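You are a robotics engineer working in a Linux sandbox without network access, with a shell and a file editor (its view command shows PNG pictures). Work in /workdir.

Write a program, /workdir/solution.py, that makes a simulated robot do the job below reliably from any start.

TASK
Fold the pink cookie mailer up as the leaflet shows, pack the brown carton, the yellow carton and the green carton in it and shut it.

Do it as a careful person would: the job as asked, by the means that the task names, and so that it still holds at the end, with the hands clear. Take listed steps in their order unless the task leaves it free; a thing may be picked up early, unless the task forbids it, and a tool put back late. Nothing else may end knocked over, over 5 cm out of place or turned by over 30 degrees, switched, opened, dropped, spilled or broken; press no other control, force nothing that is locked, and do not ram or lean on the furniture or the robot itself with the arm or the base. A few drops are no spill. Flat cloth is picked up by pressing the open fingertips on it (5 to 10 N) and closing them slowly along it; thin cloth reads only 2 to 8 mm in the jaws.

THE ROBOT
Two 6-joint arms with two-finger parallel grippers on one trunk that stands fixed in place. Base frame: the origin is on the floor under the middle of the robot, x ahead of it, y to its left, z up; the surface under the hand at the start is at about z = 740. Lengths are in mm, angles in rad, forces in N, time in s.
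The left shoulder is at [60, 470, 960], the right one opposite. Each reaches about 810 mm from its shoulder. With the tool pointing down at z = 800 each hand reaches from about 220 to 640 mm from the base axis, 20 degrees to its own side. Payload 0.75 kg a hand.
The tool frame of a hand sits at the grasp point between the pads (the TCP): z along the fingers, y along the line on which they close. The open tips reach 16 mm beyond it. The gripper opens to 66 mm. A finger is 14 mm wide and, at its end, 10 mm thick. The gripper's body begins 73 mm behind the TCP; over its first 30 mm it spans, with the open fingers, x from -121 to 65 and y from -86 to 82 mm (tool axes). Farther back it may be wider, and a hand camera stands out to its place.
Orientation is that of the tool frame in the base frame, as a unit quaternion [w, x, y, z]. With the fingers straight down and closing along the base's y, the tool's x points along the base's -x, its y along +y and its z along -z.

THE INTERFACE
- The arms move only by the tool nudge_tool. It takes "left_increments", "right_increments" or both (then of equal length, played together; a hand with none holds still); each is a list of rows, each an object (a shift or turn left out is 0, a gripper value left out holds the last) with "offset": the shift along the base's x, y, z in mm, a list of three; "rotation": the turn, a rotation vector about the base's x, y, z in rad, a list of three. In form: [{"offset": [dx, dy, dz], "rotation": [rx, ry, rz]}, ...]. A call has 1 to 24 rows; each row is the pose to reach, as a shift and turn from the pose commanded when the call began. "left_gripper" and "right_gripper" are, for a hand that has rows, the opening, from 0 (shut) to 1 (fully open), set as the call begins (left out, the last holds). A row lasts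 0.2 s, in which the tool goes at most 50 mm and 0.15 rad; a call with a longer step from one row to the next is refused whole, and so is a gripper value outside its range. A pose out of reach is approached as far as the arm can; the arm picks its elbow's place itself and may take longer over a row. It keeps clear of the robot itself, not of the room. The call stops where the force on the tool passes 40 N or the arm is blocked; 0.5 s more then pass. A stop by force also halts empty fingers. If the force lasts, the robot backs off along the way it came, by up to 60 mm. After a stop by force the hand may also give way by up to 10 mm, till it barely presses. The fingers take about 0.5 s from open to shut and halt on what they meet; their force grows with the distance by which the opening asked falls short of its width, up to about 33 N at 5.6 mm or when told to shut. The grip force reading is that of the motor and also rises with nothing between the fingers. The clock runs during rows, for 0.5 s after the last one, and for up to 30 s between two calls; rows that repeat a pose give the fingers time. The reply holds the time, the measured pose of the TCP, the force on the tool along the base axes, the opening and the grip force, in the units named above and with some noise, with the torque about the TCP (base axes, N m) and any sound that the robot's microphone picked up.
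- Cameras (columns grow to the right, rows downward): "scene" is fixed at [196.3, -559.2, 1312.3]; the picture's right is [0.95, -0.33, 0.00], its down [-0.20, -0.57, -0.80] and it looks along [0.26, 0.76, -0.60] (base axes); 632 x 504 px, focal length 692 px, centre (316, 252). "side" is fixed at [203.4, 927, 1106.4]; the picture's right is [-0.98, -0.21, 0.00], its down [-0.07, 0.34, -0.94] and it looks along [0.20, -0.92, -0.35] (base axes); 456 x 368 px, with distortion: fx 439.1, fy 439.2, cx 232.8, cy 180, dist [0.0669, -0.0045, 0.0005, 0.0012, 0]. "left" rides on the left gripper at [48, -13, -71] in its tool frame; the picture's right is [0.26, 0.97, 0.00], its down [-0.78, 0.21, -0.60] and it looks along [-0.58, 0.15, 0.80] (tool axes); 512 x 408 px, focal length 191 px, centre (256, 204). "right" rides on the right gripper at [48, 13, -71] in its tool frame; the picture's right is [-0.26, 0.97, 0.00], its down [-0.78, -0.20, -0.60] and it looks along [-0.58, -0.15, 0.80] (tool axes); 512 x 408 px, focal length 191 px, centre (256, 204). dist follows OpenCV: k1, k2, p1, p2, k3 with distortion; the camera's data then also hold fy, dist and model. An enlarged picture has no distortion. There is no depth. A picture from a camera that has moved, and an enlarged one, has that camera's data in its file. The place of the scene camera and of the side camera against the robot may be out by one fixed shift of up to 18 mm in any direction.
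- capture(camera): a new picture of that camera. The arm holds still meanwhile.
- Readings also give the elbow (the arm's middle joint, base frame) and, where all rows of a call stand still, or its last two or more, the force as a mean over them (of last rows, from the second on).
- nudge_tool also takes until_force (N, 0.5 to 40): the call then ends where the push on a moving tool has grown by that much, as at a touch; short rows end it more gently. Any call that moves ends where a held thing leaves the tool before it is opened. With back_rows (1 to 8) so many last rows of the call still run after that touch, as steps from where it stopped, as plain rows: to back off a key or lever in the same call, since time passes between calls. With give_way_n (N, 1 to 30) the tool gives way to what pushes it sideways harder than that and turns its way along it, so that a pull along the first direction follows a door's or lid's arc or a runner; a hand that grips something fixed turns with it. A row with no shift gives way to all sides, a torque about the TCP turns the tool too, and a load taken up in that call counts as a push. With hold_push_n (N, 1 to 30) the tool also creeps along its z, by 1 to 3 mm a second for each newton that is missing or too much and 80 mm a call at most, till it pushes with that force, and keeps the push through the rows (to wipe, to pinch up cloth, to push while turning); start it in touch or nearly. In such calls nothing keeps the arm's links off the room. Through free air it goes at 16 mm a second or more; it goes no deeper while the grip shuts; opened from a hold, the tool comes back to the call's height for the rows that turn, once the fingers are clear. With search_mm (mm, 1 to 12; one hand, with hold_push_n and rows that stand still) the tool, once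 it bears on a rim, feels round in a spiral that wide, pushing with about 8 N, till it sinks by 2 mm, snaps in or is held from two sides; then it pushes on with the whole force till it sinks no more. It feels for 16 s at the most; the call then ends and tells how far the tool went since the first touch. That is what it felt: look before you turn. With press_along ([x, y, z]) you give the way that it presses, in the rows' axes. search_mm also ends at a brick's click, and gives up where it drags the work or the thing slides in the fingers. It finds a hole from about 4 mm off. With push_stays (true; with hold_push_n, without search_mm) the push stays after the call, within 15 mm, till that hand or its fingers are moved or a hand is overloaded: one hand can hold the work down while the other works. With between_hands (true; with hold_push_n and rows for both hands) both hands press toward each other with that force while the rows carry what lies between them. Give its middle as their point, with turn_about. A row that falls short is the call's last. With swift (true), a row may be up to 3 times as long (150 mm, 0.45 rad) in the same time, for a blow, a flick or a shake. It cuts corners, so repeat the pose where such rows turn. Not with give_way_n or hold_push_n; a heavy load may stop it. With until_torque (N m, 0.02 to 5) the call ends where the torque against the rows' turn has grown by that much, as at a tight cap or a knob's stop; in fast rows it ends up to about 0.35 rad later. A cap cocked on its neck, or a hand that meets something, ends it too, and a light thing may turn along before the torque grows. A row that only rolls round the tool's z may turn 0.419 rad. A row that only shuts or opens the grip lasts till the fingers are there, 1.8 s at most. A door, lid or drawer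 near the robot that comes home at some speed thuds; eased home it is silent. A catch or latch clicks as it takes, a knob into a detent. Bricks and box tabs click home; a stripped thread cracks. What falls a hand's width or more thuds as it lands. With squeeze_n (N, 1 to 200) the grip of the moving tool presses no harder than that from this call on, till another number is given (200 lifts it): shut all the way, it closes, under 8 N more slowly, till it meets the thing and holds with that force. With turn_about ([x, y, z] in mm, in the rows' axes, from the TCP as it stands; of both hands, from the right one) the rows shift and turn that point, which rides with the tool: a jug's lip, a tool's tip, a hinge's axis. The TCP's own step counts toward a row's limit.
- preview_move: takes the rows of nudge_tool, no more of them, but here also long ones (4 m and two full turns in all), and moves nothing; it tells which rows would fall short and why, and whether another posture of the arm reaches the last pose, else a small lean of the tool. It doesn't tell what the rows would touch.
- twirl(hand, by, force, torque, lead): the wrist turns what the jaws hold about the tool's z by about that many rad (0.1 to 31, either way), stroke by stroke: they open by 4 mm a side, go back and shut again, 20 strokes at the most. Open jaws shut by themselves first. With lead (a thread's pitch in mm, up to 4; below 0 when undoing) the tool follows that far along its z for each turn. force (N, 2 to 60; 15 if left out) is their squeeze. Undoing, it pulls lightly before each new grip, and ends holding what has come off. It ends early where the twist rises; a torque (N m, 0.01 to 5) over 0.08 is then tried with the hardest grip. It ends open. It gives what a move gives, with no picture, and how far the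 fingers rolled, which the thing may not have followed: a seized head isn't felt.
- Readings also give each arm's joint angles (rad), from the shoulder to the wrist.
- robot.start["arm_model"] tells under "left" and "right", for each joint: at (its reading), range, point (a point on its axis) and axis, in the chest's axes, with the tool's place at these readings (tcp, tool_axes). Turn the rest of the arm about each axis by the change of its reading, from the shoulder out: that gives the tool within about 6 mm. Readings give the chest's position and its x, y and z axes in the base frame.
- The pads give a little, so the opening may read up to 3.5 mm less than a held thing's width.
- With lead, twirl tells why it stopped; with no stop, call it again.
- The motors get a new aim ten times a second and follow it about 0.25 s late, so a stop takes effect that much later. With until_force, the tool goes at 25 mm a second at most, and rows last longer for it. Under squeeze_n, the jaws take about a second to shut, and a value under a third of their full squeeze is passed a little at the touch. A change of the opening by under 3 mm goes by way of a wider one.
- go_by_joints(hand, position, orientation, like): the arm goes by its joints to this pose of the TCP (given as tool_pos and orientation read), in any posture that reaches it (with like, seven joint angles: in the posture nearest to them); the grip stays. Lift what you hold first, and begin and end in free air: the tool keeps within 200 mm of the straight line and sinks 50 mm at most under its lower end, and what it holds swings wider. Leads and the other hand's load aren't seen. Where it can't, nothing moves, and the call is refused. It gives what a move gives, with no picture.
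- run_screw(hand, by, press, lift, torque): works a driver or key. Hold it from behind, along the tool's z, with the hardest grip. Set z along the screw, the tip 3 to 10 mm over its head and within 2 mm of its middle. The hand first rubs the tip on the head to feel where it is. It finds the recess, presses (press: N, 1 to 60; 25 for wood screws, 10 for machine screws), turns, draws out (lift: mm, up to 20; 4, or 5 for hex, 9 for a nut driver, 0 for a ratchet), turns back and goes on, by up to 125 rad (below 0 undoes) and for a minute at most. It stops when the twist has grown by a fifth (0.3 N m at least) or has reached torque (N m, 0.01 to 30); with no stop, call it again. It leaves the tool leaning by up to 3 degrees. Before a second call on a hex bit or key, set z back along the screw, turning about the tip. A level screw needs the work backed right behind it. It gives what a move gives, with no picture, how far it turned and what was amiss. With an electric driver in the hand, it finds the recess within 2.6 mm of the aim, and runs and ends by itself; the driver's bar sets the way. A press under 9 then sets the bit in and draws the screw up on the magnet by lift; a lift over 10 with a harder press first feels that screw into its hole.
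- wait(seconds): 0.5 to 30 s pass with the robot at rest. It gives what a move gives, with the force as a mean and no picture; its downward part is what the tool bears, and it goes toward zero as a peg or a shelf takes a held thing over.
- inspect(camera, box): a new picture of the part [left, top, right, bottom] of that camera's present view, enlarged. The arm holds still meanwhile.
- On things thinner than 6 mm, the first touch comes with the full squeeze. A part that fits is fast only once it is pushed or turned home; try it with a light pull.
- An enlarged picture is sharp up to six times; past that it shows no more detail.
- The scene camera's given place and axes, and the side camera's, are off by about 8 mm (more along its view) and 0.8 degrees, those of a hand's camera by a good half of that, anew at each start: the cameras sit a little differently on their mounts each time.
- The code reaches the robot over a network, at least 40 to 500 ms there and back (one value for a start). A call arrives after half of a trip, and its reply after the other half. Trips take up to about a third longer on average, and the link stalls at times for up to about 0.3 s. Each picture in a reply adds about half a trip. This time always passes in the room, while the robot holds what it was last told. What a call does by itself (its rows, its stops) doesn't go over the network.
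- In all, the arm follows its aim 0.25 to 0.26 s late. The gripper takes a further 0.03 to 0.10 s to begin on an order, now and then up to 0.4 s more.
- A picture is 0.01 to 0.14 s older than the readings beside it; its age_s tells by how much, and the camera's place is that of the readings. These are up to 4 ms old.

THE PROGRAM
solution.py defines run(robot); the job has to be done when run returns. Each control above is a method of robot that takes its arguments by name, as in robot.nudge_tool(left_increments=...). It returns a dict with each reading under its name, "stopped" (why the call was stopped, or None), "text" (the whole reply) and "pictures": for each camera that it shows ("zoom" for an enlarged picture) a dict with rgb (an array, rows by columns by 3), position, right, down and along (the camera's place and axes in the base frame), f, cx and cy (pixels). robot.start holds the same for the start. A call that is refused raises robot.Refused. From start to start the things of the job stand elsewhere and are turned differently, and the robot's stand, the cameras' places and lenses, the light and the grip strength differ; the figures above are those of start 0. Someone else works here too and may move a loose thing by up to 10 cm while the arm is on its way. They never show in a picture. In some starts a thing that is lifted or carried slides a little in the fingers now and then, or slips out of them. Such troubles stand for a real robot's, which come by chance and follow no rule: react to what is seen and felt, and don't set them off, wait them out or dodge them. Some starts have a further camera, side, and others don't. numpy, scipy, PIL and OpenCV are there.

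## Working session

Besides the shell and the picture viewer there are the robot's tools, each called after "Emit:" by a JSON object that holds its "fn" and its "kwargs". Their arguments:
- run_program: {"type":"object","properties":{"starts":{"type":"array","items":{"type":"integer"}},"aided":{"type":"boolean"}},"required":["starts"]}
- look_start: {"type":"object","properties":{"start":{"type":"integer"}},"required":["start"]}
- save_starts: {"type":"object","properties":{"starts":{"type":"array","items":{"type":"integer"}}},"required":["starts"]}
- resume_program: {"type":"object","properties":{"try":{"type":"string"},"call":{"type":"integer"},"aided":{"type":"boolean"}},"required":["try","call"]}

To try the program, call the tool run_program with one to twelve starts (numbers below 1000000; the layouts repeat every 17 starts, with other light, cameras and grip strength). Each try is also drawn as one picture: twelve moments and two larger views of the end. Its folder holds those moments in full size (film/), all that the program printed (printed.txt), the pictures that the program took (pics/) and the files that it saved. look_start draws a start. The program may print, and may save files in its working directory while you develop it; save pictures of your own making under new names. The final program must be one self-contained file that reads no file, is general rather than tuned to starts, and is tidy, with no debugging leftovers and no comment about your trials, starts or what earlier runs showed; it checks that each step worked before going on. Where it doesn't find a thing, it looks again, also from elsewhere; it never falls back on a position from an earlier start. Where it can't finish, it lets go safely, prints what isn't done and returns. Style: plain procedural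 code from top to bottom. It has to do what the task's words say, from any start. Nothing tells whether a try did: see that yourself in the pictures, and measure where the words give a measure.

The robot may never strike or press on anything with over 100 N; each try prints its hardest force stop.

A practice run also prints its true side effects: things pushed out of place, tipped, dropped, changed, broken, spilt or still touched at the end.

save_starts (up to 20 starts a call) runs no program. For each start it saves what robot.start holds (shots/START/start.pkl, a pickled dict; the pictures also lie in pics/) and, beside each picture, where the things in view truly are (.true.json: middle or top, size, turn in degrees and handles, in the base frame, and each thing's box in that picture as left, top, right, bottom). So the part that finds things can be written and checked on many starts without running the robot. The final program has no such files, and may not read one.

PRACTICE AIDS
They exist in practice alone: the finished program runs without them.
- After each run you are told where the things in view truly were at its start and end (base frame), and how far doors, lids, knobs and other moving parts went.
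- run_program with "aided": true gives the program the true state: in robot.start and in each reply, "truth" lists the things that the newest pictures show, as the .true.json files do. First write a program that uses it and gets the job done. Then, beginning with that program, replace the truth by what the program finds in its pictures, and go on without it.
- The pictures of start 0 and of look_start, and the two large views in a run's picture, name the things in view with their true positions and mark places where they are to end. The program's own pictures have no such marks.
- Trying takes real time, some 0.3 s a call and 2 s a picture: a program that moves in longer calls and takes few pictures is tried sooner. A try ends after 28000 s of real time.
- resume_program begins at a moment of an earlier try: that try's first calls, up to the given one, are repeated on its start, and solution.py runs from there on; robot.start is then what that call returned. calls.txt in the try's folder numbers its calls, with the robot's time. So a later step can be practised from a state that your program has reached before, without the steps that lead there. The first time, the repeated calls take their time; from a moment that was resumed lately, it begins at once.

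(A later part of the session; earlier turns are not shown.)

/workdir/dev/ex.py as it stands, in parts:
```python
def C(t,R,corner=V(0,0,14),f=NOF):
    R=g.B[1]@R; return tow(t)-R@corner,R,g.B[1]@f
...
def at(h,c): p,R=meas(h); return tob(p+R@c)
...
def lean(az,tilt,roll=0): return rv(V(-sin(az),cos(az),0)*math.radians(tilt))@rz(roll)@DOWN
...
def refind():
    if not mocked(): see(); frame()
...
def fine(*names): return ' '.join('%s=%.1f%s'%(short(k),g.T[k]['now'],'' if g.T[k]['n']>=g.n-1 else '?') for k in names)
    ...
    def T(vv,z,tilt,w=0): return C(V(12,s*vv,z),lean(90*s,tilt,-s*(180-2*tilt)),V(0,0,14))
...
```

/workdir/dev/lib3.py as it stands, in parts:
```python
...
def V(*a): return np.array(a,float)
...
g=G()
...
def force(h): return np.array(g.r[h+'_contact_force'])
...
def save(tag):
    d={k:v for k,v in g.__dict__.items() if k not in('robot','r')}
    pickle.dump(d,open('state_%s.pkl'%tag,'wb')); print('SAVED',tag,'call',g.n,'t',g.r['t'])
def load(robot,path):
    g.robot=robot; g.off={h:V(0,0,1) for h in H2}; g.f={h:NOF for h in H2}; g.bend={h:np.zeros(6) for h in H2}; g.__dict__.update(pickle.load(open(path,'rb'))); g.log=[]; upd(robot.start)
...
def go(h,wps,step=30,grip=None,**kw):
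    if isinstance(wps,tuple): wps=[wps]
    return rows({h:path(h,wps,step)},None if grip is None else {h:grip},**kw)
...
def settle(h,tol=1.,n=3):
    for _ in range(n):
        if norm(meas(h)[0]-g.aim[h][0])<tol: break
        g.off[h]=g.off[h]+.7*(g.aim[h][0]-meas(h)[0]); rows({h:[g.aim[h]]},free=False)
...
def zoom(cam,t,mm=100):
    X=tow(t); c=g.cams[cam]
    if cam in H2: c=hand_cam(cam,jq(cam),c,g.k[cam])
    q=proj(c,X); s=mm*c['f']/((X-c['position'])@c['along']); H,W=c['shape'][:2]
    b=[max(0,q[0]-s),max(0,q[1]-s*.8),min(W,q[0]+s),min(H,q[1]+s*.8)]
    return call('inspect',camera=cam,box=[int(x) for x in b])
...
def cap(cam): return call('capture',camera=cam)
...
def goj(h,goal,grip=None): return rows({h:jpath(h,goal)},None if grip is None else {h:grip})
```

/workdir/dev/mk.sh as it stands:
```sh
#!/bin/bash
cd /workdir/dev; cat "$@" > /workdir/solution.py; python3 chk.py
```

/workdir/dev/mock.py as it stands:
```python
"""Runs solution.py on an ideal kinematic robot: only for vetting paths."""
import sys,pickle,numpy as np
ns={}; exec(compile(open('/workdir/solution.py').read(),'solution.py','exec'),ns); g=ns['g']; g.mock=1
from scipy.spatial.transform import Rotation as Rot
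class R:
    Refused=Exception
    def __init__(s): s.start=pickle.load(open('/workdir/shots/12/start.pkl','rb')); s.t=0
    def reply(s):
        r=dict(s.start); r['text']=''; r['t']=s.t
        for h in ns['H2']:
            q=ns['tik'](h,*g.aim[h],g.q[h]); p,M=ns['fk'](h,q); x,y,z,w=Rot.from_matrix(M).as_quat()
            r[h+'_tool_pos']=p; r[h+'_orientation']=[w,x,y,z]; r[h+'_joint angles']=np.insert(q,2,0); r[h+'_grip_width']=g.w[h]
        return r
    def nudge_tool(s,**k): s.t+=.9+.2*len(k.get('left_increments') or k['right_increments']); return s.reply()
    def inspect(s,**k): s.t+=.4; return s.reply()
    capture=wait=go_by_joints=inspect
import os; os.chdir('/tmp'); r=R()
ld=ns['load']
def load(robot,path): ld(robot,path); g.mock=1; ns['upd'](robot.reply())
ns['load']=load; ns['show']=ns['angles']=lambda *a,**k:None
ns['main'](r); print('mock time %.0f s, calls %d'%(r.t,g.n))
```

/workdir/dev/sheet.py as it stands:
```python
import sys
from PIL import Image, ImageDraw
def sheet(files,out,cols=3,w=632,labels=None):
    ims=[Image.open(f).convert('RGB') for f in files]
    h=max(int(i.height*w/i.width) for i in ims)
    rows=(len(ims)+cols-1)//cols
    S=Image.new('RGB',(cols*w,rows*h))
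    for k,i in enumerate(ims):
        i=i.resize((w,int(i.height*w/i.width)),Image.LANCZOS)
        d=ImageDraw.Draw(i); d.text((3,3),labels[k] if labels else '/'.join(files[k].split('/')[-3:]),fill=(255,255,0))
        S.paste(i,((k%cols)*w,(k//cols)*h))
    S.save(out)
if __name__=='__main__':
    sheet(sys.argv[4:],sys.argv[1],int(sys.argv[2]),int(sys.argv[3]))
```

Emit:
{"fn": "resume_program", "kwargs": {"try": "062_start12", "call": 208, "aided": true}}

```text
start 12: the program ran to its end; ended at 466 s after 13 calls; force stops 0; side effects: none; picture: runs/063_start12/film.png
truly, at the start (base frame, mm): pink cookie mailer middle [359.0, 110.0, 741.0], turned -81.0 degrees; brown carton middle [499.0, -126.0, 754.0], turned -180.0 degrees; pink cookie mailer inside top [363.0, 111.0, 743.0], turned -81.0 degrees; yellow carton middle [381.0, -163.0, 754.0], turned 39.0 degrees; green carton middle [273.0, -218.0, 754.0], turned 24.0 degrees; orange star disc middle [368.0, -436.0, 760.0], turned -90.0 degrees; blue clover disc middle [448.0, -436.0, 760.0], turned -90.0 degrees; pink cookie mailer right inner wall middle [386.0, -74.0, 741.0], turned to -0.0 degrees (shut 90.0, open 0.0); wooden disc rest middle [368.0, -436.0, 749.0], turned -90.0 degrees; yellow flower disc middle [288.0, -436.0, 760.0], turned -90.0 degrees; pink cookie mailer right wall top middle [382.0, -43.0, 741.0], turned to -0.0 degrees (shut 90.0, open 0.0); pink cookie mailer front wall middle [279.0, 99.0, 741.0], turned to 0.0 degrees (shut 90.0, open 0.0); red press knob middle [543.0, -436.0, 754.0], turned -90.0 degrees; pink cookie mailer left front ear middle [264.0, 210.0, 741.0], turned to -0.0 degrees (shut 90.0, open 0.0); pink cookie mailer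 right outer wall middle [377.0, -11.0, 741.0], turned to -0.0 degrees (shut 90.0, open 0.0); pink cookie mailer right front ear middle [297.0, -12.0, 741.0], turned to -0.0 degrees (shut 90.0, open 0.0)
truly, at the end (base frame, mm): pink cookie mailer middle [375.0, 67.0, 741.0], turned -95.0 degrees; brown carton middle [499.0, -126.0, 754.0], turned -180.0 degrees; pink cookie mailer inside top [379.0, 66.0, 743.0], turned -95.0 degrees; yellow carton middle [385.0, -193.0, 754.0], turned 35.0 degrees; green carton middle [273.0, -218.0, 754.0], turned 24.0 degrees; pink cookie mailer left wall top middle [384.0, 156.0, 801.0], turned to 69.8 degrees (shut 90.0, open 0.0); pink cookie mailer right front ear middle [314.0, -41.0, 769.0], turned to 0.1 degrees (shut 90.0, open 0.0); pink cookie mailer left inner wall middle [383.0, 152.0, 774.0], turned to 108.5 degrees (shut 90.0, open 0.0); pink cookie mailer left outer wall middle [384.0, 160.0, 771.0], turned to 89.8 degrees (shut 90.0, open 0.0); pink cookie mailer front wall middle [324.0, 71.0, 770.0], turned to 90.3 degrees (shut 90.0, open 0.0); pink cookie mailer left front ear middle [355.0, 159.0, 769.0], turned to 89.5 degrees (shut 90.0, open 0.0); pink cookie mailer right outer wall middle [364.0, -55.0, 742.0], turned to 0.7 degrees (shut 90.0, open 0.0); pink cookie mailer back wall middle [455.0, 59.0, 742.0], turned to 1.5 degrees (shut 90.0, open 0.0); pink cookie mailer right wall top middle [361.0, -88.0, 742.0], turned to 1.2 degrees (shut 90.0, open 0.0); pink cookie mailer left back ear middle [464.0, 171.0, 742.0], turned to 0.4 degrees (shut 90.0, open 0.0); pink cookie mailer right inner wall middle [358.0, -119.0, 744.0], turned to 1.1 degrees (shut 90.0, open 0.0)
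truly, parts that move: pink cookie mailer right inner wall turns from 90 (shut) to 0 (open) degrees: -0 at the start, -0 to 1.2 on the way, 1.1 at the end; pink cookie mailer right wall top turns from 90 (shut) to 0 (open) degrees: -0 at the start, -0 to 1.5 on the way, 1.2 at the end; pink cookie mailer front wall turns from 90 (shut) to 0 (open) degrees: 0 at the start, 0 to 91 on the way, 90.3 at the end; pink cookie mailer left front ear turns from 90 (shut) to 0 (open) degrees: -0 at the start, -0 to 90.1 on the way, 89.5 at the end; pink cookie mailer right outer wall turns from 90 (shut) to 0 (open) degrees: -0 at the start, -0 to 2.6 on the way, 0.7 at the end; pink cookie mailer right front ear turns from 90 (shut) to 0 (open) degrees: -0 at the start, -0 to 0.1 on the way, 0.1 at the end; pink cookie mailer left inner wall turns from 90 (shut) to 0 (open) degrees: -0 at the start, -0 to 110.1 on the way, 108.5 at the end; pink cookie mailer left wall top turns from 90 (shut) to 0 (open) degrees: -0.1 at the start, -0.1 to 100 on the way, 69.8 at the end
 310.6, 1159.4]
right_tool_pos: [315.7, 12.2, 783.6]
right_orientation: [-0.06, 0.689, 0.717, 0.089]
right_contact_force: [1.3, 1.9, 3.8]
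right_wrist_torque: [-0.34, 0.06, 0.0]
right_grip_width: 2.4
right_grasp_force: 33.2
right_joint angles: [1.058, 0.761, 0.0, 1.361, 0.098, 0.817, 2.529]
right_elbow: [183.8, -251.4, 1136.6]
left joints allow a turn about the tool's z of: [0.698, -5.411]
chest position: [-0.2, 0.2, 959.8]
chest axes: [[1.0, 0.0, 0.0001], [0.0, 1.0, 0.0], [-0.0001, 0.0, 1.0]]
stopped in row 2 (left hand): the held thing left the tool; the commanded pose is now the measured one
210 shut ANG fw=90 lfe=90 liw=110 low=90 lwt=70 [375.0, 67.0, 742.0] -5.0 0
210  l tip [14.8 87.2 23.8] err [ 2.7 -0.7  2.8] F [-4.5  4.3 -0.2] w 8.3 32.8 
212 opened ANG fw=90 lfe=90 liw=109 low=90 lwt=70 [375.0, 67.0, 742.0] -5.0 0
214 free ANG fw=90 lfe=90 liw=108 low=90 lwt=70 [375.0, 67.0, 742.0] -5.0 0
217 released ANG fw=90 lfe=90 liw=108 low=90 lwt=70 [375.0, 67.0, 741.0] -5.0 0
221 later ANG fw=90 lfe=90 liw=108 low=90 lwt=70 [375.0, 67.0, 741.0] -5.0 0
SAVED left call 221 t 465.0
```

```bash
cd /workdir; python3 dev/sheet.py v/a.png 2 700 $(ls runs/063_start12/pics/*.png | tail -3)
```

```text
(no output)
```

View /workdir/v/a.png

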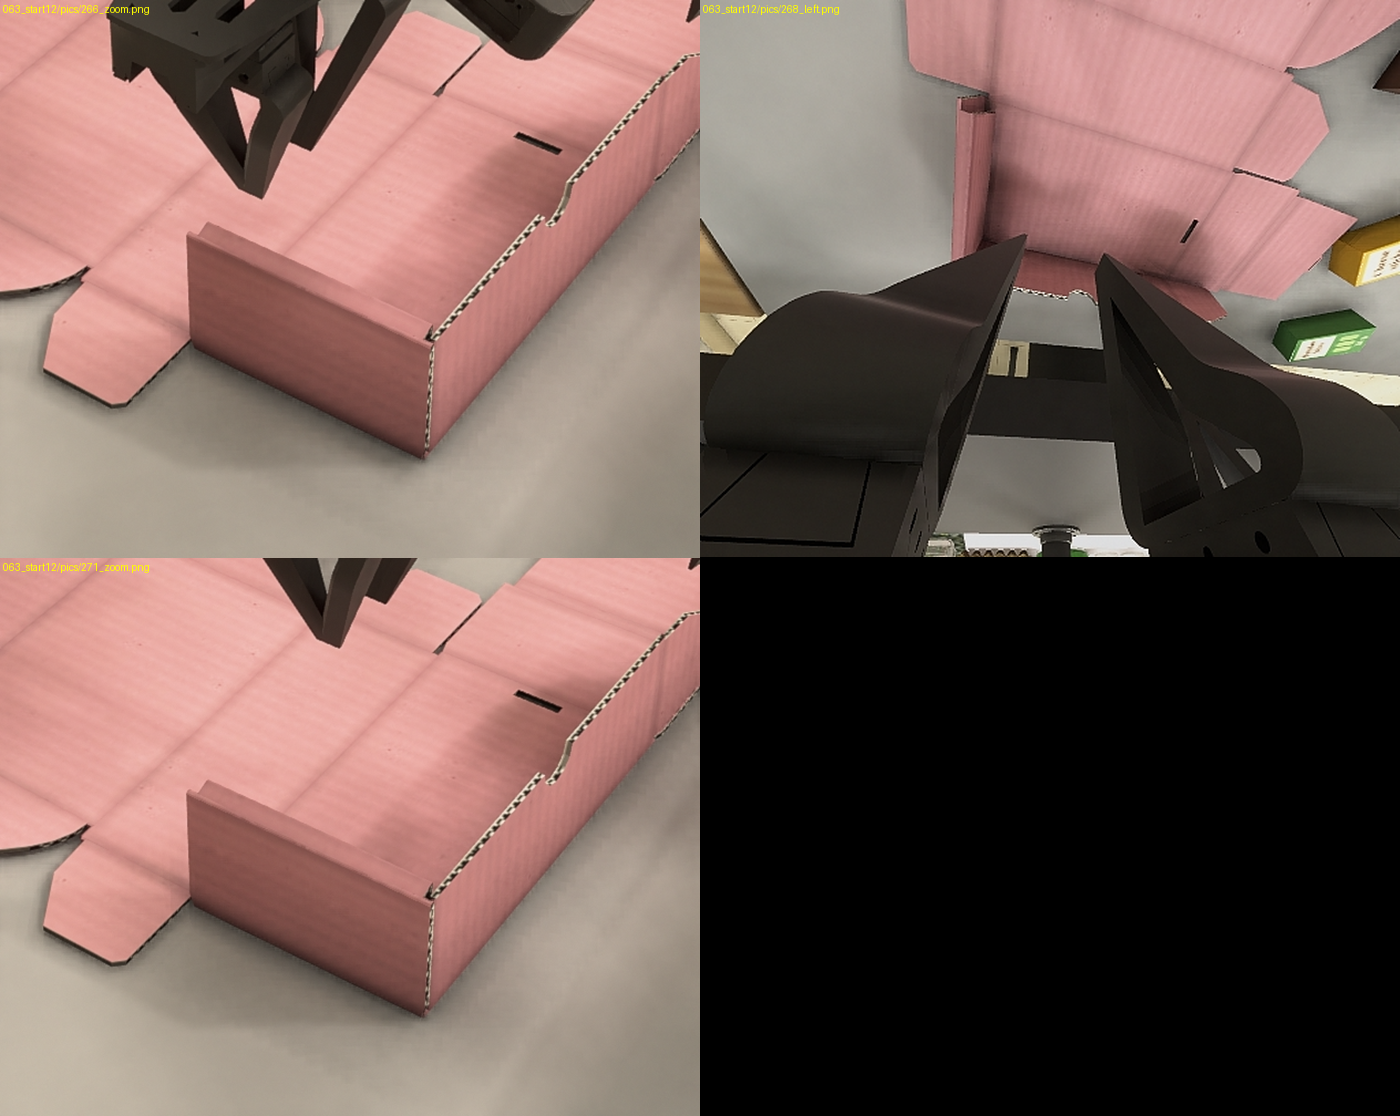

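```bash
cd /workdir/dev; cat > e.py <<'E'
def main(robot):
    load(robot,'/workdir/runs/063_start12/state_left.pkl'); g.tolerate=1; g.leaf=630; g.ang={'front':90,'fearL':90,'outerL':90,'topL':70,'innerL':108}
    go('left',(g.aim['left'][0]+V(0,200,50),g.aim['left'][1])); refind(); h='right'
    go(h,(g.aim[h][0]+Z*40,g.aim[h][1])); goj(h,C(V(0,0,110),lean(-90,20,90)),grip=66); go(h,C(V(0,35,30),lean(-90,25,90))); zoom(h,(0,86,3),25); zoom(h,(0,86,30),70); save('look')
E
./mk.sh lib3.py model.py vis1.py cal2.py coll.py ex.py e.py; python3 mock.py | grep -E 'VET|REACH|mock|Err'
```

```text
   VET 225 side r:finger-front -2@2/3
mock time 13 s, calls 228
```

Emit:
{"fn": "resume_program", "kwargs": {"try": "063_start12", "call": 221, "aided": true}}

```text
start 12: the program ran to its end; ended at 479 s after 8 calls; force stops 0; side effects: none; picture: runs/064_start12/film.png
truly, at the start (base frame, mm): pink cookie mailer middle [359.0, 110.0, 741.0], turned -81.0 degrees; brown carton middle [499.0, -126.0, 754.0], turned -180.0 degrees; pink cookie mailer inside top [363.0, 111.0, 743.0], turned -81.0 degrees; yellow carton middle [381.0, -163.0, 754.0], turned 39.0 degrees; green carton middle [273.0, -218.0, 754.0], turned 24.0 degrees; orange star disc middle [368.0, -436.0, 760.0], turned -90.0 degrees; blue clover disc middle [448.0, -436.0, 760.0], turned -90.0 degrees; pink cookie mailer right inner wall middle [386.0, -74.0, 741.0], turned to -0.0 degrees (shut 90.0, open 0.0); wooden disc rest middle [368.0, -436.0, 749.0], turned -90.0 degrees; yellow flower disc middle [288.0, -436.0, 760.0], turned -90.0 degrees; pink cookie mailer right wall top middle [382.0, -43.0, 741.0], turned to -0.0 degrees (shut 90.0, open 0.0); pink cookie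 mailer front wall middle [279.0, 99.0, 741.0], turned to 0.0 degrees (shut 90.0, open 0.0); red press knob middle [543.0, -436.0, 754.0], turned -90.0 degrees; pink cookie mailer left front ear middle [264.0, 210.0, 741.0], turned to -0.0 degrees (shut 90.0, open 0.0); pink cookie mailer right outer wall middle [377.0, -11.0, 741.0], turned to -0.0 degrees (shut 90.0, open 0.0); pink cookie mailer right front ear middle [297.0, -12.0, 741.0], turned to -0.0 degrees (shut 90.0, open 0.0)
truly, at the end (base frame, mm): pink cookie mailer middle [375.0, 67.0, 741.0], turned -95.0 degrees; brown carton middle [499.0, -126.0, 754.0], turned -180.0 degrees; pink cookie mailer inside top [379.0, 66.0, 743.0], turned -95.0 degrees; yellow carton middle [385.0, -193.0, 754.0], turned 35.0 degrees; green carton middle [273.0, -218.0, 754.0], turned 24.0 degrees; pink cookie mailer left inner wall middle [383.0, 152.0, 774.0], turned to 108.5 degrees (shut 90.0, open 0.0); pink cookie mailer left wall top middle [384.0, 156.0, 801.0], turned to 69.8 degrees (shut 90.0, open 0.0); pink cookie mailer left outer wall middle [384.0, 160.0, 771.0], turned to 89.8 degrees (shut 90.0, open 0.0); pink cookie mailer front wall middle [324.0, 71.0, 770.0], turned to 90.3 degrees (shut 90.0, open 0.0); pink cookie mailer left front ear middle [355.0, 159.0, 769.0], turned to 89.5 degrees (shut 90.0, open 0.0); pink cookie mailer back wall middle [455.0, 59.0, 742.0], turned to 1.5 degrees (shut 90.0, open 0.0); pink cookie mailer left back ear middle [464.0, 171.0, 742.0], turned to 0.4 degrees (shut 90.0, open 0.0); pink cookie mailer right front ear middle [314.0, -41.0, 769.0], turned to 0.1 degrees (shut 90.0, open 0.0); pink cookie mailer right outer wall middle [364.0, -55.0, 742.0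], turned to 0.7 degrees (shut 90.0, open 0.0); pink cookie mailer lid middle [534.0, 52.0, 745.0], turned to 1.3 degrees (shut 90.0, open 0.0); pink cookie mailer right back ear middle [443.0, -53.0, 742.0], turned to 0.3 degrees (shut 90.0, open 0.0)
truly, parts that move: pink cookie mailer right inner wall turns from 90 (shut) to 0 (open) degrees: -0 at the start, -0 to 1.2 on the way, 1.1 at the end; pink cookie mailer right wall top turns from 90 (shut) to 0 (open) degrees: -0 at the start, -0 to 1.3 on the way, 1.2 at the end; pink cookie mailer front wall turns from 90 (shut) to 0 (open) degrees: 0 at the start, 0 to 90.4 on the way, 90.3 at the end; pink cookie mailer left front ear turns from 90 (shut) to 0 (open) degrees: -0 at the start, -0 to 89.5 on the way, 89.5 at the end; pink cookie mailer right outer wall turns from 90 (shut) to 0 (open) degrees: -0 at the start, -0 to 0.9 on the way, 0.7 at the end; pink cookie mailer right front ear turns from 90 (shut) to 0 (open) degrees: -0 at the start, -0 to 0.1 on the way, 0.1 at the end; pink cookie mailer left inner wall turns from 90 (shut) to 0 (open) degrees: 108.1 at the start, 108.1 to 110.1 on the way, 108.5 at the end; pink cookie mailer left outer wall turns from 90 (shut) to 0 (open) degrees: 89.8 at the start, 89.8 to 89.9 on the way, 89.8 at the end
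223  ANG fw=90 lfe=90? liw=108 low=90 lwt=70 [375.0, 67.0, 741.0] -5.0 0
SAVED look call 229 t 478.2
```

```bash
cd /workdir; python3 dev/sheet.py v/a.png 2 700 $(ls $(ls -d runs/*/ | tail -1)pics/*.png | tail -2)
```

```text
(no output)
```

View /workdir/v/a.png

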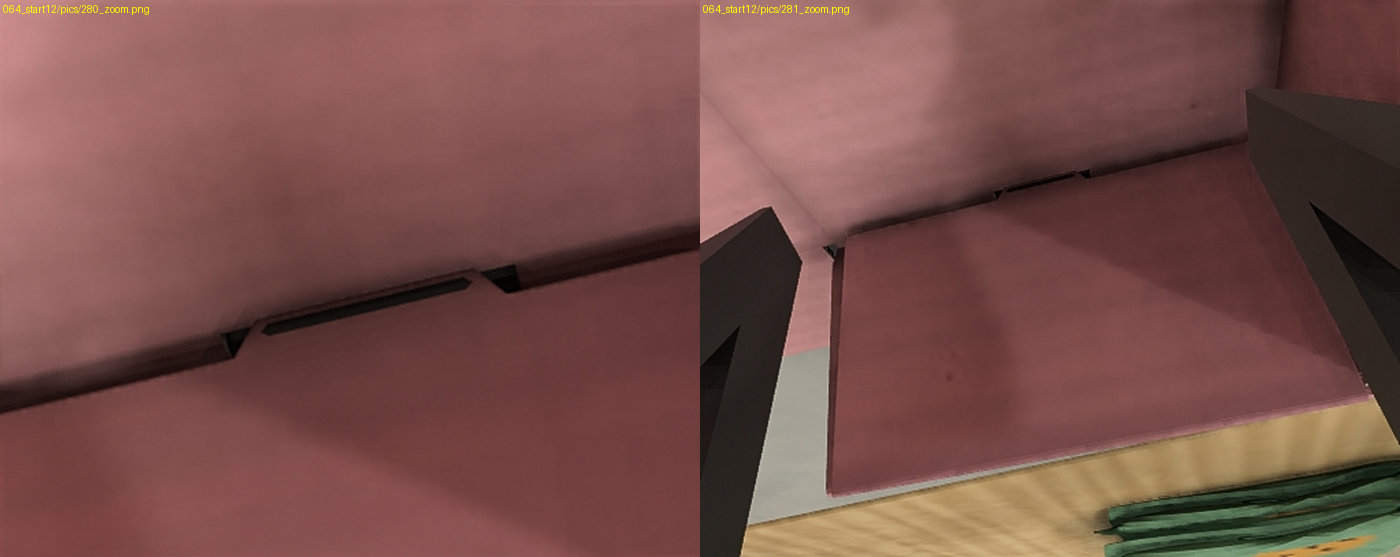

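```bash
cd /workdir/dev; cat > e.py <<'E'
def main(robot):
    load(robot,'/workdir/runs/064_start12/state_look.pkl'); g.tolerate=1; g.leaf=630; g.ang={'front':90,'fearL':90,'outerL':90,'topL':70,'innerL':108}
    go('right',C(V(0,-20,70),lean(-90,45,90))); h='left'; R=lean(90,10,-90)
    def rep(t): zoom('right',(0,86,3),22); cap('scene'); print(t,fine('left outer wall','left wall top','left inner wall','front wall'),at(h,V(0,0,14)),g.B[1].T@force(h),g.r[h+'_grip_width'])
    goj(h,C(V(0,130,110),R),grip=0); go(h,C(V(0,89,70),R),step=10); settle(h)
    for f in (0,8,16,26):
        go(h,C(V(0,89,63),R,f=-Z*f),step=3,free=False); rep('press %d'%f)
    go(h,C(V(0,89,85),R),step=6); rep('off'); save('pressed')
E
./mk.sh lib3.py model.py vis1.py cal2.py coll.py ex.py e.py; python3 mock.py | grep -E 'VET|REACH|mock|Err'
```

```text
   VET 229 side r:finger-front 2@0/4
   VET 231 side l:d405-r:d405 5@5/6
   VET 232 side l:d405-r:d405 5@0/3 l:tip-topL 0@2/3 l:tip-innerL 0@2/3 l:tip-outerL 1@2/3
   VET 235 side l:d405-r:d405 6@0/2 l:tip-outerL 1@0/2 l:tip-topL 0@0/2 l:tip-innerL 0@0/2
   VET 238 side l:d405-r:d405 6@0/2 l:tip-outerL 1@0/2 l:tip-topL 0@0/2 l:tip-innerL 0@0/2
   VET 241 side l:d405-r:d405 6@0/3 l:tip-outerL 1@0/3 l:tip-topL 0@0/3 l:tip-innerL 0@0/3
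   VET 244 side l:d405-r:d405 2@6/7
mock time 19 s, calls 247
```

```bash
cd /workdir/dev; sed -i 's/R=lean(90,10,-90)/R=lean(90,5,-170)/' e.py; ./mk.sh lib3.py model.py vis1.py cal2.py coll.py ex.py e.py; python3 mock.py | grep -E 'r:|REACH|mock|Err'
```

```text
   VET 229 side r:finger-front 2@0/4
mock time 17 s, calls 247
```

Emit:
{"fn": "resume_program", "kwargs": {"try": "064_start12", "call": 229, "aided": true}}

```text
start 12: the program ran to its end; ended at 501 s after 21 calls; force stops 0; side effects: none; picture: runs/065_start12/film.png
truly, at the start (base frame, mm): pink cookie mailer middle [359.0, 110.0, 741.0], turned -81.0 degrees; brown carton middle [499.0, -126.0, 754.0], turned -180.0 degrees; pink cookie mailer inside top [363.0, 111.0, 743.0], turned -81.0 degrees; yellow carton middle [381.0, -163.0, 754.0], turned 39.0 degrees; green carton middle [273.0, -218.0, 754.0], turned 24.0 degrees; orange star disc middle [368.0, -436.0, 760.0], turned -90.0 degrees; blue clover disc middle [448.0, -436.0, 760.0], turned -90.0 degrees; pink cookie mailer right inner wall middle [386.0, -74.0, 741.0], turned to -0.0 degrees (shut 90.0, open 0.0); wooden disc rest middle [368.0, -436.0, 749.0], turned -90.0 degrees; yellow flower disc middle [288.0, -436.0, 760.0], turned -90.0 degrees; pink cookie mailer right wall top middle [382.0, -43.0, 741.0], turned to -0.0 degrees (shut 90.0, open 0.0); pink cookie mailer front wall middle [279.0, 99.0, 741.0], turned to 0.0 degrees (shut 90.0, open 0.0); red press knob middle [543.0, -436.0, 754.0], turned -90.0 degrees; pink cookie mailer left front ear middle [264.0, 210.0, 741.0], turned to -0.0 degrees (shut 90.0, open 0.0); pink cookie mailer right outer wall middle [377.0, -11.0,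 741.0], turned to -0.0 degrees (shut 90.0, open 0.0); pink cookie mailer right front ear middle [297.0, -12.0, 741.0], turned to -0.0 degrees (shut 90.0, open 0.0)
truly, at the end (base frame, mm): pink cookie mailer middle [371.0, 68.0, 742.0], turned -95.0 degrees; brown carton middle [499.0, -126.0, 754.0], turned -180.0 degrees; pink cookie mailer inside top [375.0, 68.0, 743.0], turned -95.0 degrees; yellow carton middle [385.0, -193.0, 754.0], turned 35.0 degrees; green carton middle [273.0, -218.0, 754.0], turned 24.0 degrees; pink cookie mailer left wall top middle [379.0, 158.0, 801.0], turned to 70.2 degrees (shut 90.0, open 0.0); pink cookie mailer left inner wall middle [379.0, 154.0, 774.0], turned to 107.6 degrees (shut 90.0, open 0.0); pink cookie mailer left outer wall middle [380.0, 161.0, 771.0], turned to 89.7 degrees (shut 90.0, open 0.0); pink cookie mailer left front ear middle [350.0, 161.0, 769.0], turned to 89.4 degrees (shut 90.0, open 0.0); pink cookie mailer front wall middle [320.0, 73.0, 770.0], turned to 89.2 degrees (shut 90.0, open 0.0); pink cookie mailer right front ear middle [310.0, -39.0, 769.0], turned to 0.1 degrees (shut 90.0, open 0.0); pink cookie mailer back wall middle [452.0, 61.0, 742.0], turned to -0.0 degrees (shut 90.0, open 0.0); pink cookie mailer left back ear middle [460.0, 173.0, 742.0], turned to 1.2 degrees (shut 90.0, open 0.0); pink cookie mailer right outer wall middle [361.0, -54.0, 742.0], turned to 0.5 degrees (shut 90.0, open 0.0); pink cookie mailer right back ear middle [440.0, -51.0, 742.0], turned to 0.3 degrees (shut 90.0, open 0.0); pink cookie mailer right wall top middle [358.0, -86.0, 742.0], turned to 1.2 degrees (shut 90.0, open 0.0)
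truly, parts that move: pink cookie mailer right inner wall turns from 90 (shut) to 0 (open) degrees: -0 at the start, -0 to 1.1 on the way, 1.1 at the end; pink cookie mailer right wall top turns from 90 (shut) to 0 (open) degrees: -0 at the start, -0 to 1.2 on the way, 1.2 at the end; pink cookie mailer front wall turns from 90 (shut) to 0 (open) degrees: 0 at the start, 0 to 90.3 on the way, 89.2 at the end; pink cookie mailer left front ear turns from 90 (shut) to 0 (open) degrees: -0 at the start, -0 to 89.5 on the way, 89.4 at the end; pink cookie mailer right outer wall turns from 90 (shut) to 0 (open) degrees: -0 at the start, -0 to 0.7 on the way, 0.5 at the end; pink cookie mailer right front ear turns from 90 (shut) to 0 (open) degrees: -0 at the start, -0 to 0.1 on the way, 0.1 at the end; pink cookie mailer left wall top turns from 90 (shut) to 0 (open) degrees: 69.8 at the start, 69.8 to 70.8 on the way, 70.2 at the end; pink cookie mailer left inner wall turns from 90 (shut) to 0 (open) degrees: 108.5 at the start, 107.1 to 108.5 on the way, 107.6 at the end
press 0 low=89.8 lwt=69.8 liw=108.5 fw=90.0 [ 0.2 89.9 64.5] [ 0.9 -0.7  2.6] 0.0
press 8 low=89.7 lwt=70.1 liw=108.1 fw=89.9 [-0.  90.7 62.4] [ 2.7 -1.3  6.7] 0.0
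press 16 low=89.7 lwt=70.5 liw=107.6 fw=89.6 [-0.2 91.  62. ] [ 3.9 -2.1 15.3] 0.0
press 26 low=89.7 lwt=70.8 liw=107.1 fw=89.3 [-0.2 91.  61.7] [ 4.9 -2.5 28.6] 0.0
off low=89.7 lwt=70.2 liw=107.6 fw=89.2 [ 2.8 90.4 86.3] [-0.3 -0.2 -3.1] 0.0
SAVED pressed call 250 t 499.4
```

```bash
cd /workdir/dev; wc -l *.py; cat lib3.py
```

```text
   18 an.py
   12 an10.py
    7 an11.py
    9 an12.py
   11 an13.py
   12 an14.py
   14 an2.py
   27 an3.py
   13 an4.py
   32 an5.py
   23 an6.py
   24 an7.py
   14 an8.py
   19 an9.py
   70 cal2.py
    8 chk.py
   66 coll.py
    8 e.py
  113 ex.py
   37 fit0.py
   15 geo.py
   80 lib0.py
  147 lib1.py
  173 lib2.py
  187 lib3.py
   21 mock.py
   48 model.py
   17 outl.py
   14 sheet.py
   13 top.py
   19 top2.py
   21 util.py
   64 vis1.py
 1356 total
import math, pickle, time
import cv2
import numpy as np
from scipy.optimize import least_squares
from scipy.spatial.transform import Rotation as Rot
np.set_printoptions(precision=1, suppress=True, linewidth=200)
DOWN=np.diag([-1.,1.,-1.]); H2=('left','right'); SIDE={'left':1,'right':-1}; OTHER={'left':'right','right':'left'}
def V(*a): return np.array(a,float)
def rv(v):
    x,y,z=v; a=math.sqrt(x*x+y*y+z*z)+1e-12; K=np.array([[0,-z,y],[z,0,-x],[-y,x,0]])/a
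    return np.eye(3)+math.sin(a)*K+(1-math.cos(a))*K@K
def rx(d): return rv([math.radians(d),0,0])
def ry(d): return rv([0,math.radians(d),0])
def rz(d): return rv([0,0,math.radians(d)])
def q2R(q): return Rot.from_quat([q[1],q[2],q[3],q[0]]).as_matrix()
def lg(R): return Rot.from_matrix(R).as_rotvec()
def norm(v): return float(np.linalg.norm(v))
def sin(d): return math.sin(math.radians(d))
def cos(d): return math.cos(math.radians(d))
class G: pass
g=G()
JI=[0,1,3,4,5,6]
FR=V(3.2,8.3,7.3,3.5,4.3,3)*1e-3; SAG=V(0,3.1,2.6,14,9,0)*1e-3
def fk(h,q,jac=False):
    at,axes,points,tcp,T=g.arm[h]
    R=np.eye(3); t=V(0,0,960); ax=[];pt=[]
    for a,w,o in zip(q-at,axes,points):
        ax.append(R@w); pt.append(R@o+t); Q=rv(w*a); t=t+R@(o-Q@o); R=R@Q
    p=R@tcp+t
    if jac=='weight':
        R=R@T; c=np.array([(pt[1]+pt[2])/2,(pt[2]+pt[3])/2,(pt[3]+pt[4])/2,pt[5],p+R@V(-12,0,-115)]); m=V(.8,.35,.4,.12,.55)*9.81e-3
        return np.array([0]+[(ax[j][0]*(c[j-1:,1]-pt[j][1])-ax[j][1]*(c[j-1:,0]-pt[j][0]))@m[j-1:] for j in range(1,6)])
    if jac: return p,R@T,np.vstack([np.cross(ax,p-np.array(pt)).T,np.array(ax).T])
    return p,R@T
def ik(h,p,R,q):
    q=np.array(q,float)
    for _ in range(40):
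        a,T,J=fk(h,q,True); e=np.r_[p-a,200*lg(R@T.T)]; J[3:]*=200
        if norm(e)<.02: break
        d=np.linalg.solve(J.T@J+np.eye(6)*10,J.T@e); q+=d*min(1,.4/np.abs(d).max())
    return q
def tfk(h,q,k=None):
    k=g.k[h] if k is None else k; p,R=fk(h,q+k[:6]); return p+k[12:15],R
def tik(h,p,R,q): k=g.k[h]; return ik(h,p-k[12:15],R,q+k[:6])-k[:6]
def read(h): return np.array(g.r[h+'_tool_pos'],float),q2R(g.r[h+'_orientation'])
def jq(h): return np.array(g.r[h+'_joint angles'])[JI]
def meas(h): return tfk(h,jq(h))
def force(h): return np.array(g.r[h+'_contact_force'])
def cam_axes(c): return np.array([c['right'],c['down'],c['along']])
def init(robot):
    g.robot=robot; g.T={}; g.n=0
    upd(robot.start); g.arm={}; g.range={}; g.mount={}
    g.cams={k:{a:b for a,b in v.items() if a!='rgb'}|{'shape':v['rgb'].shape} for k,v in robot.start['pictures'].items()}
    for h in H2:
        m=robot.start['arm_model'][h]; ax=np.array(m['axis'])[JI]; U,_,W=np.linalg.svd(np.array(m['tool_axes']).T)
        g.arm[h]=(np.array(m['at'])[JI],ax/np.linalg.norm(ax,axis=1)[:,None],np.array(m['point'])[JI],np.array(m['tcp']),U@W)
        g.range[h]=np.array(m['range'])[JI]; p,R=read(h); c=g.cams[h]; g.mount[h]=(R.T@(c['position']-p),cam_axes(c)@R)
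    g.k={h:np.zeros(15) for h in H2}
    g.cmd={h:read(h) for h in H2}; g.aim=dict(g.cmd); g.q={h:jq(h) for h in H2}
    g.log=[]; g.off={h:V(0,0,1) for h in H2}; g.f={h:NOF for h in H2}; g.bend={h:np.zeros(6) for h in H2}; g.s={h:np.zeros(6) for h in H2}; g.w={h:66. for h in H2}
def save(tag):
    d={k:v for k,v in g.__dict__.items() if k not in('robot','r')}
    pickle.dump(d,open('state_%s.pkl'%tag,'wb')); print('SAVED',tag,'call',g.n,'t',g.r['t'])
def load(robot,path):
    g.robot=robot; g.off={h:V(0,0,1) for h in H2}; g.f={h:NOF for h in H2}; g.bend={h:np.zeros(6) for h in H2}; g.__dict__.update(pickle.load(open(path,'rb'))); g.log=[]; upd(robot.start)
def call(name,**kw):
    r=getattr(g.robot,name)(**kw); g.n+=1; return upd(r)
def upd(r):
    if 'left_tool_pos' in r: g.r=r
    for x in r.get('truth') or []: g.T[x['name'].replace('pink cookie mailer ','')]=x|{'n':g.n}
    return r
def tip(h,side=0):
    p,R=meas(h); return p+R@V(0,side*g.r[h+'_grip_width']/2,14)
def tob(P): return (P-g.B[0])@g.B[1]
def tow(P): return np.asarray(P,float)@g.B[1].T+g.B[0]
def show(h,tag='',side=0):
    p,R=meas(h); cp,cR=g.aim[h]
    print(g.n,tag,h[0],'tip',tob(tip(h,side)),'err',g.B[1].T@(p-cp),'F',g.B[1].T@force(h),'w',g.r[h+'_grip_width'],g.r[h+'_grasp_force'],(g.r['stopped'] or '')[:90])
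def short(k): return ''.join(w[0] for w in k.split()) if k!='lid' else k
def angles(tag=''):
    m=g.T['pink cookie mailer']
    print(g.n,tag,'ANG',' '.join('%s=%.0f%s'%(short(k),v['now'],'' if v['n']>=g.n-1 else '?') for k,v in sorted(g.T.items()) if 'now' in v and abs(v['now'])>2.5),m['centre'],m['yaw']+90,m['tilt'])
def frame():
    m=g.T['pink cookie mailer']; d=getattr(g,'dB',(V(0,0,0),0)); g.B=(V(*m['centre'][:2],740)+d[0],rz(m['yaw']+90+d[1]))
def slack(h,q):
    """how far the command lies ahead of the joints: by weight, and either way by friction"""
    tau=fk(h,q,'weight'); return SAG*tau,FR+V(0,1.6e-3*abs(tau[1]),0,0,0,0)
def sync(h,goal):
    q=solve(h,*goal); p,R=fk(h,q+slack(h,q)[0]); x,y,z,w=Rot.from_matrix(R).as_quat()
    call('go_by_joints',hand=h,position=p.tolist(),orientation=[w,x,y,z],like=np.insert(q,2,0).tolist())
    g.cmd[h]=(p,R); g.aim[h]=goal; g.q[h]=jq(h); g.s[h]=np.clip((q-jq(h))/slack(h,q)[1],-1,1)
GIVE=V(8,3.5,3.5,8,6.5,15)*1e-6
NOF=np.zeros(3)
def full(w): return w if len(w)==3 else (*w,NOF)
def rows(ps,grip=None,free=True,**kw):
    """ps: hand -> list of (true place, axes, force to exert)."""
    n=max(len(v) for v in ps.values()); C={}; speed={}; moved={}
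    for h,v in ps.items():
        C[h]=[]; q=g.q[h]; s=g.s[h]; run=np.zeros(6); v=[full(w) for w in v]; bent=q+g.bend[h]
        for p,R,f in v+[v[-1]]*(n-len(v)):
            q=tik(h,p+g.off[h],R,q); J=fk(h,q,True)[2]; g.bend[h]=GIVE*(J.T@np.r_[f,np.cross(R[:,2]*14,f)])
            dq=q+g.bend[h]-bent; bent=bent+dq; s=np.clip(s+dq/.0015,-1,1); a,d=slack(h,q)
            C[h].append(fk(h,bent+a+d*s)); run=np.where(run*dq>=0,run+dq,dq)
        g.q[h]=q; g.s[h]=s; g.aim[h]=v[-1][:2]; g.f[h]=v[-1][2]; speed[h]=np.abs(dq).max(); moved[h]=abs(run)>.002
    D={h:[] for h in C}
    for i in range(n):
        a={h:(C[h][i-1] if i else g.cmd[h],C[h][i]) for h in C}; m=max(len(line(*a[h],48,.145)) for h in C)
        for h in C: D[h]+=line(*a[h],n=m)
    C=D
    for i in range(0,len(C[h]),24):
        a={}
        for h,v in C.items():
            v=v[i:i+24]; p0,R0=g.cmd[h]
            a[h+'_increments']=[{'offset':(p-p0).tolist(),'rotation':lg(R@R0.T).tolist()} for p,R,_ in v]
            if grip and h in grip: a[h+'_gripper']=grip[h]/66; g.w[h]=grip[h]
            g.cmd[h]=v[-1][:2]
        r=call('nudge_tool',**a,**kw)
        x=extra(r)
        if x: print('   >',x[:300])
        if r['stopped']:
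            for h in H2: g.cmd[h]=read(h); g.aim[h]=meas(h); g.q[h]=jq(h); g.s[h]=np.zeros(6); g.bend[h]=np.zeros(6); g.f[h]=NOF
            if 'until_force' not in kw and not getattr(g,'tolerate',0): raise SystemError(r['stopped'])
            return r
    for h in ps:
        fr=(free is True or bool(free and h in free)) and not g.f[h].any()
        g.log.append((g.n,h,fr,g.q[h],jq(h),g.s[h],speed[h],moved[h],g.off[h].copy(),np.r_[force(h),g.r[h+'_wrist_torque']]))
        if fr and speed[h]<.02 and moved[h][:3].any(): g.off[h]=np.clip(g.off[h]+.5*np.clip(g.aim[h][0]-meas(h)[0],-4,4),-12,12)
    return r
def line(a,b,step=30,turn=.11,n=None):
    a,b=full(a),full(b); w=lg(b[1]@a[1].T); n=n or max(1,math.ceil((norm(b[0]-a[0])+norm(b[2]-a[2])*.7)/step),math.ceil(norm(w)/turn))
    return [(a[0]+(b[0]-a[0])*k/n,rv(w*k/n)@a[1],a[2]+(b[2]-a[2])*k/n) for k in range(1,n+1)]
def path(h,wps,step=30):
    out=[];a=(*g.aim[h],g.f[h])
    for b in wps: out+=line(a,b,step); a=b
    return out
def P(h,t,R,side=0,w=None):
    """TCP pose that puts a fingertip at t (box frame), R in the box frame"""
    R=g.B[1]@R; w=g.w[h] if w is None else w
    return tow(t)-R@V(0,side*w/2,14),R
def go(h,wps,step=30,grip=None,**kw):
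    if isinstance(wps,tuple): wps=[wps]
    return rows({h:path(h,wps,step)},None if grip is None else {h:grip},**kw)
def go2(l,r,step=30,grip=None,**kw):
    if isinstance(l,tuple): l=[l]
    if isinstance(r,tuple): r=[r]
    return rows({'left':path('left',l,step),'right':path('right',r,step)},grip,**kw)
def settle(h,tol=1.,n=3):
    for _ in range(n):
        if norm(meas(h)[0]-g.aim[h][0])<tol: break
        g.off[h]=g.off[h]+.7*(g.aim[h][0]-meas(h)[0]); rows({h:[g.aim[h]]},free=False)
def proj(c,P):
    d=np.asarray(P,float)-c['position']; z=d@c['along']
    return np.stack([c['cx']+c['f']*(d@c['right'])/z,c['cy']+c['f']*(d@c['down'])/z],-1)
def zoom(cam,t,mm=100):
    X=tow(t); c=g.cams[cam]
    if cam in H2: c=hand_cam(cam,jq(cam),c,g.k[cam])
    q=proj(c,X); s=mm*c['f']/((X-c['position'])@c['along']); H,W=c['shape'][:2]
    b=[max(0,q[0]-s),max(0,q[1]-s*.8),min(W,q[0]+s),min(H,q[1]+s*.8)]
    return call('inspect',camera=cam,box=[int(x) for x in b])
def look(tag='',t=(0,0,30),mm=200,cam='scene'):
    zoom(cam,t,mm); angles(tag)
def cap(cam): return call('capture',camera=cam)
def run(robot):
    try: main(robot); pickle.dump((g.arm,g.log),open('log.pkl','wb'))
    except SystemError as e:
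        print('ABORT',e); [show(h) for h in H2]; look('abort')
def extra(r): return ' | '.join(l for l in r['text'].split('\n') if l and not l.startswith(('t:','left_','right_','chest','left joints','right joints','stops so')))
def resync(h):
    q=jq(h); g.q[h]=q; g.aim[h]=meas(h); a,f=slack(h,q); g.cmd[h]=fk(h,q+a+f*g.s[h])
def hand_cam(h,q,c,k):
    """the hand camera's true place for joint readings q under the corrections k"""
    p,R=tfk(h,q,k); m,A=g.mount[h]; A=A@rv(k[9:12]).T@R.T
    return dict(c,position=p+R@(m+k[6:9]),right=A[0],down=A[1],along=A[2])
def solve(h,p,R,f=None):
    """joint readings for a true pose, wrist unflipped, inside the ranges; None if there are none"""
    rg=g.range[h]; d=p-V(60,SIDE[h]*470,0); a=math.atan2(d[1],d[0])
    for q in (g.q[h],tik(h,p,DOWN,g.q[h]*V(1,1,1,0,0,0)+V(0,0,0,0,1.3,g.q[h][0]))):
        q=tik(h,p,R,q)
        if q[4]<0: q=tik(h,p,R,q*V(1,1,1,1,-1,1)+V(0,0,0,math.pi,0,math.pi))
        q=(q+math.pi)%(2*math.pi)-math.pi
        if norm(tfk(h,q)[0]-p)<.2 and (q>rg[:,0]+.08).all() and (q<rg[:,1]-.08).all() and q[2]>.25 and q[4]>0: return q
def jpath(h,goal,q0=None):
    q0=g.q[h] if q0 is None else q0; q=solve(h,*goal)
    if q is None: raise SystemError('out of reach %s %s'%(h,goal[0]))
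    n=max(1,math.ceil(np.abs((q-q0)*V(1.6,1.6,1.3,1,1,1)).max()/.12))
    return [tfk(h,q0+(q-q0)*k/n) for k in range(1,n+1)]
def goj(h,goal,grip=None): return rows({h:jpath(h,goal)},None if grip is None else {h:grip})
```

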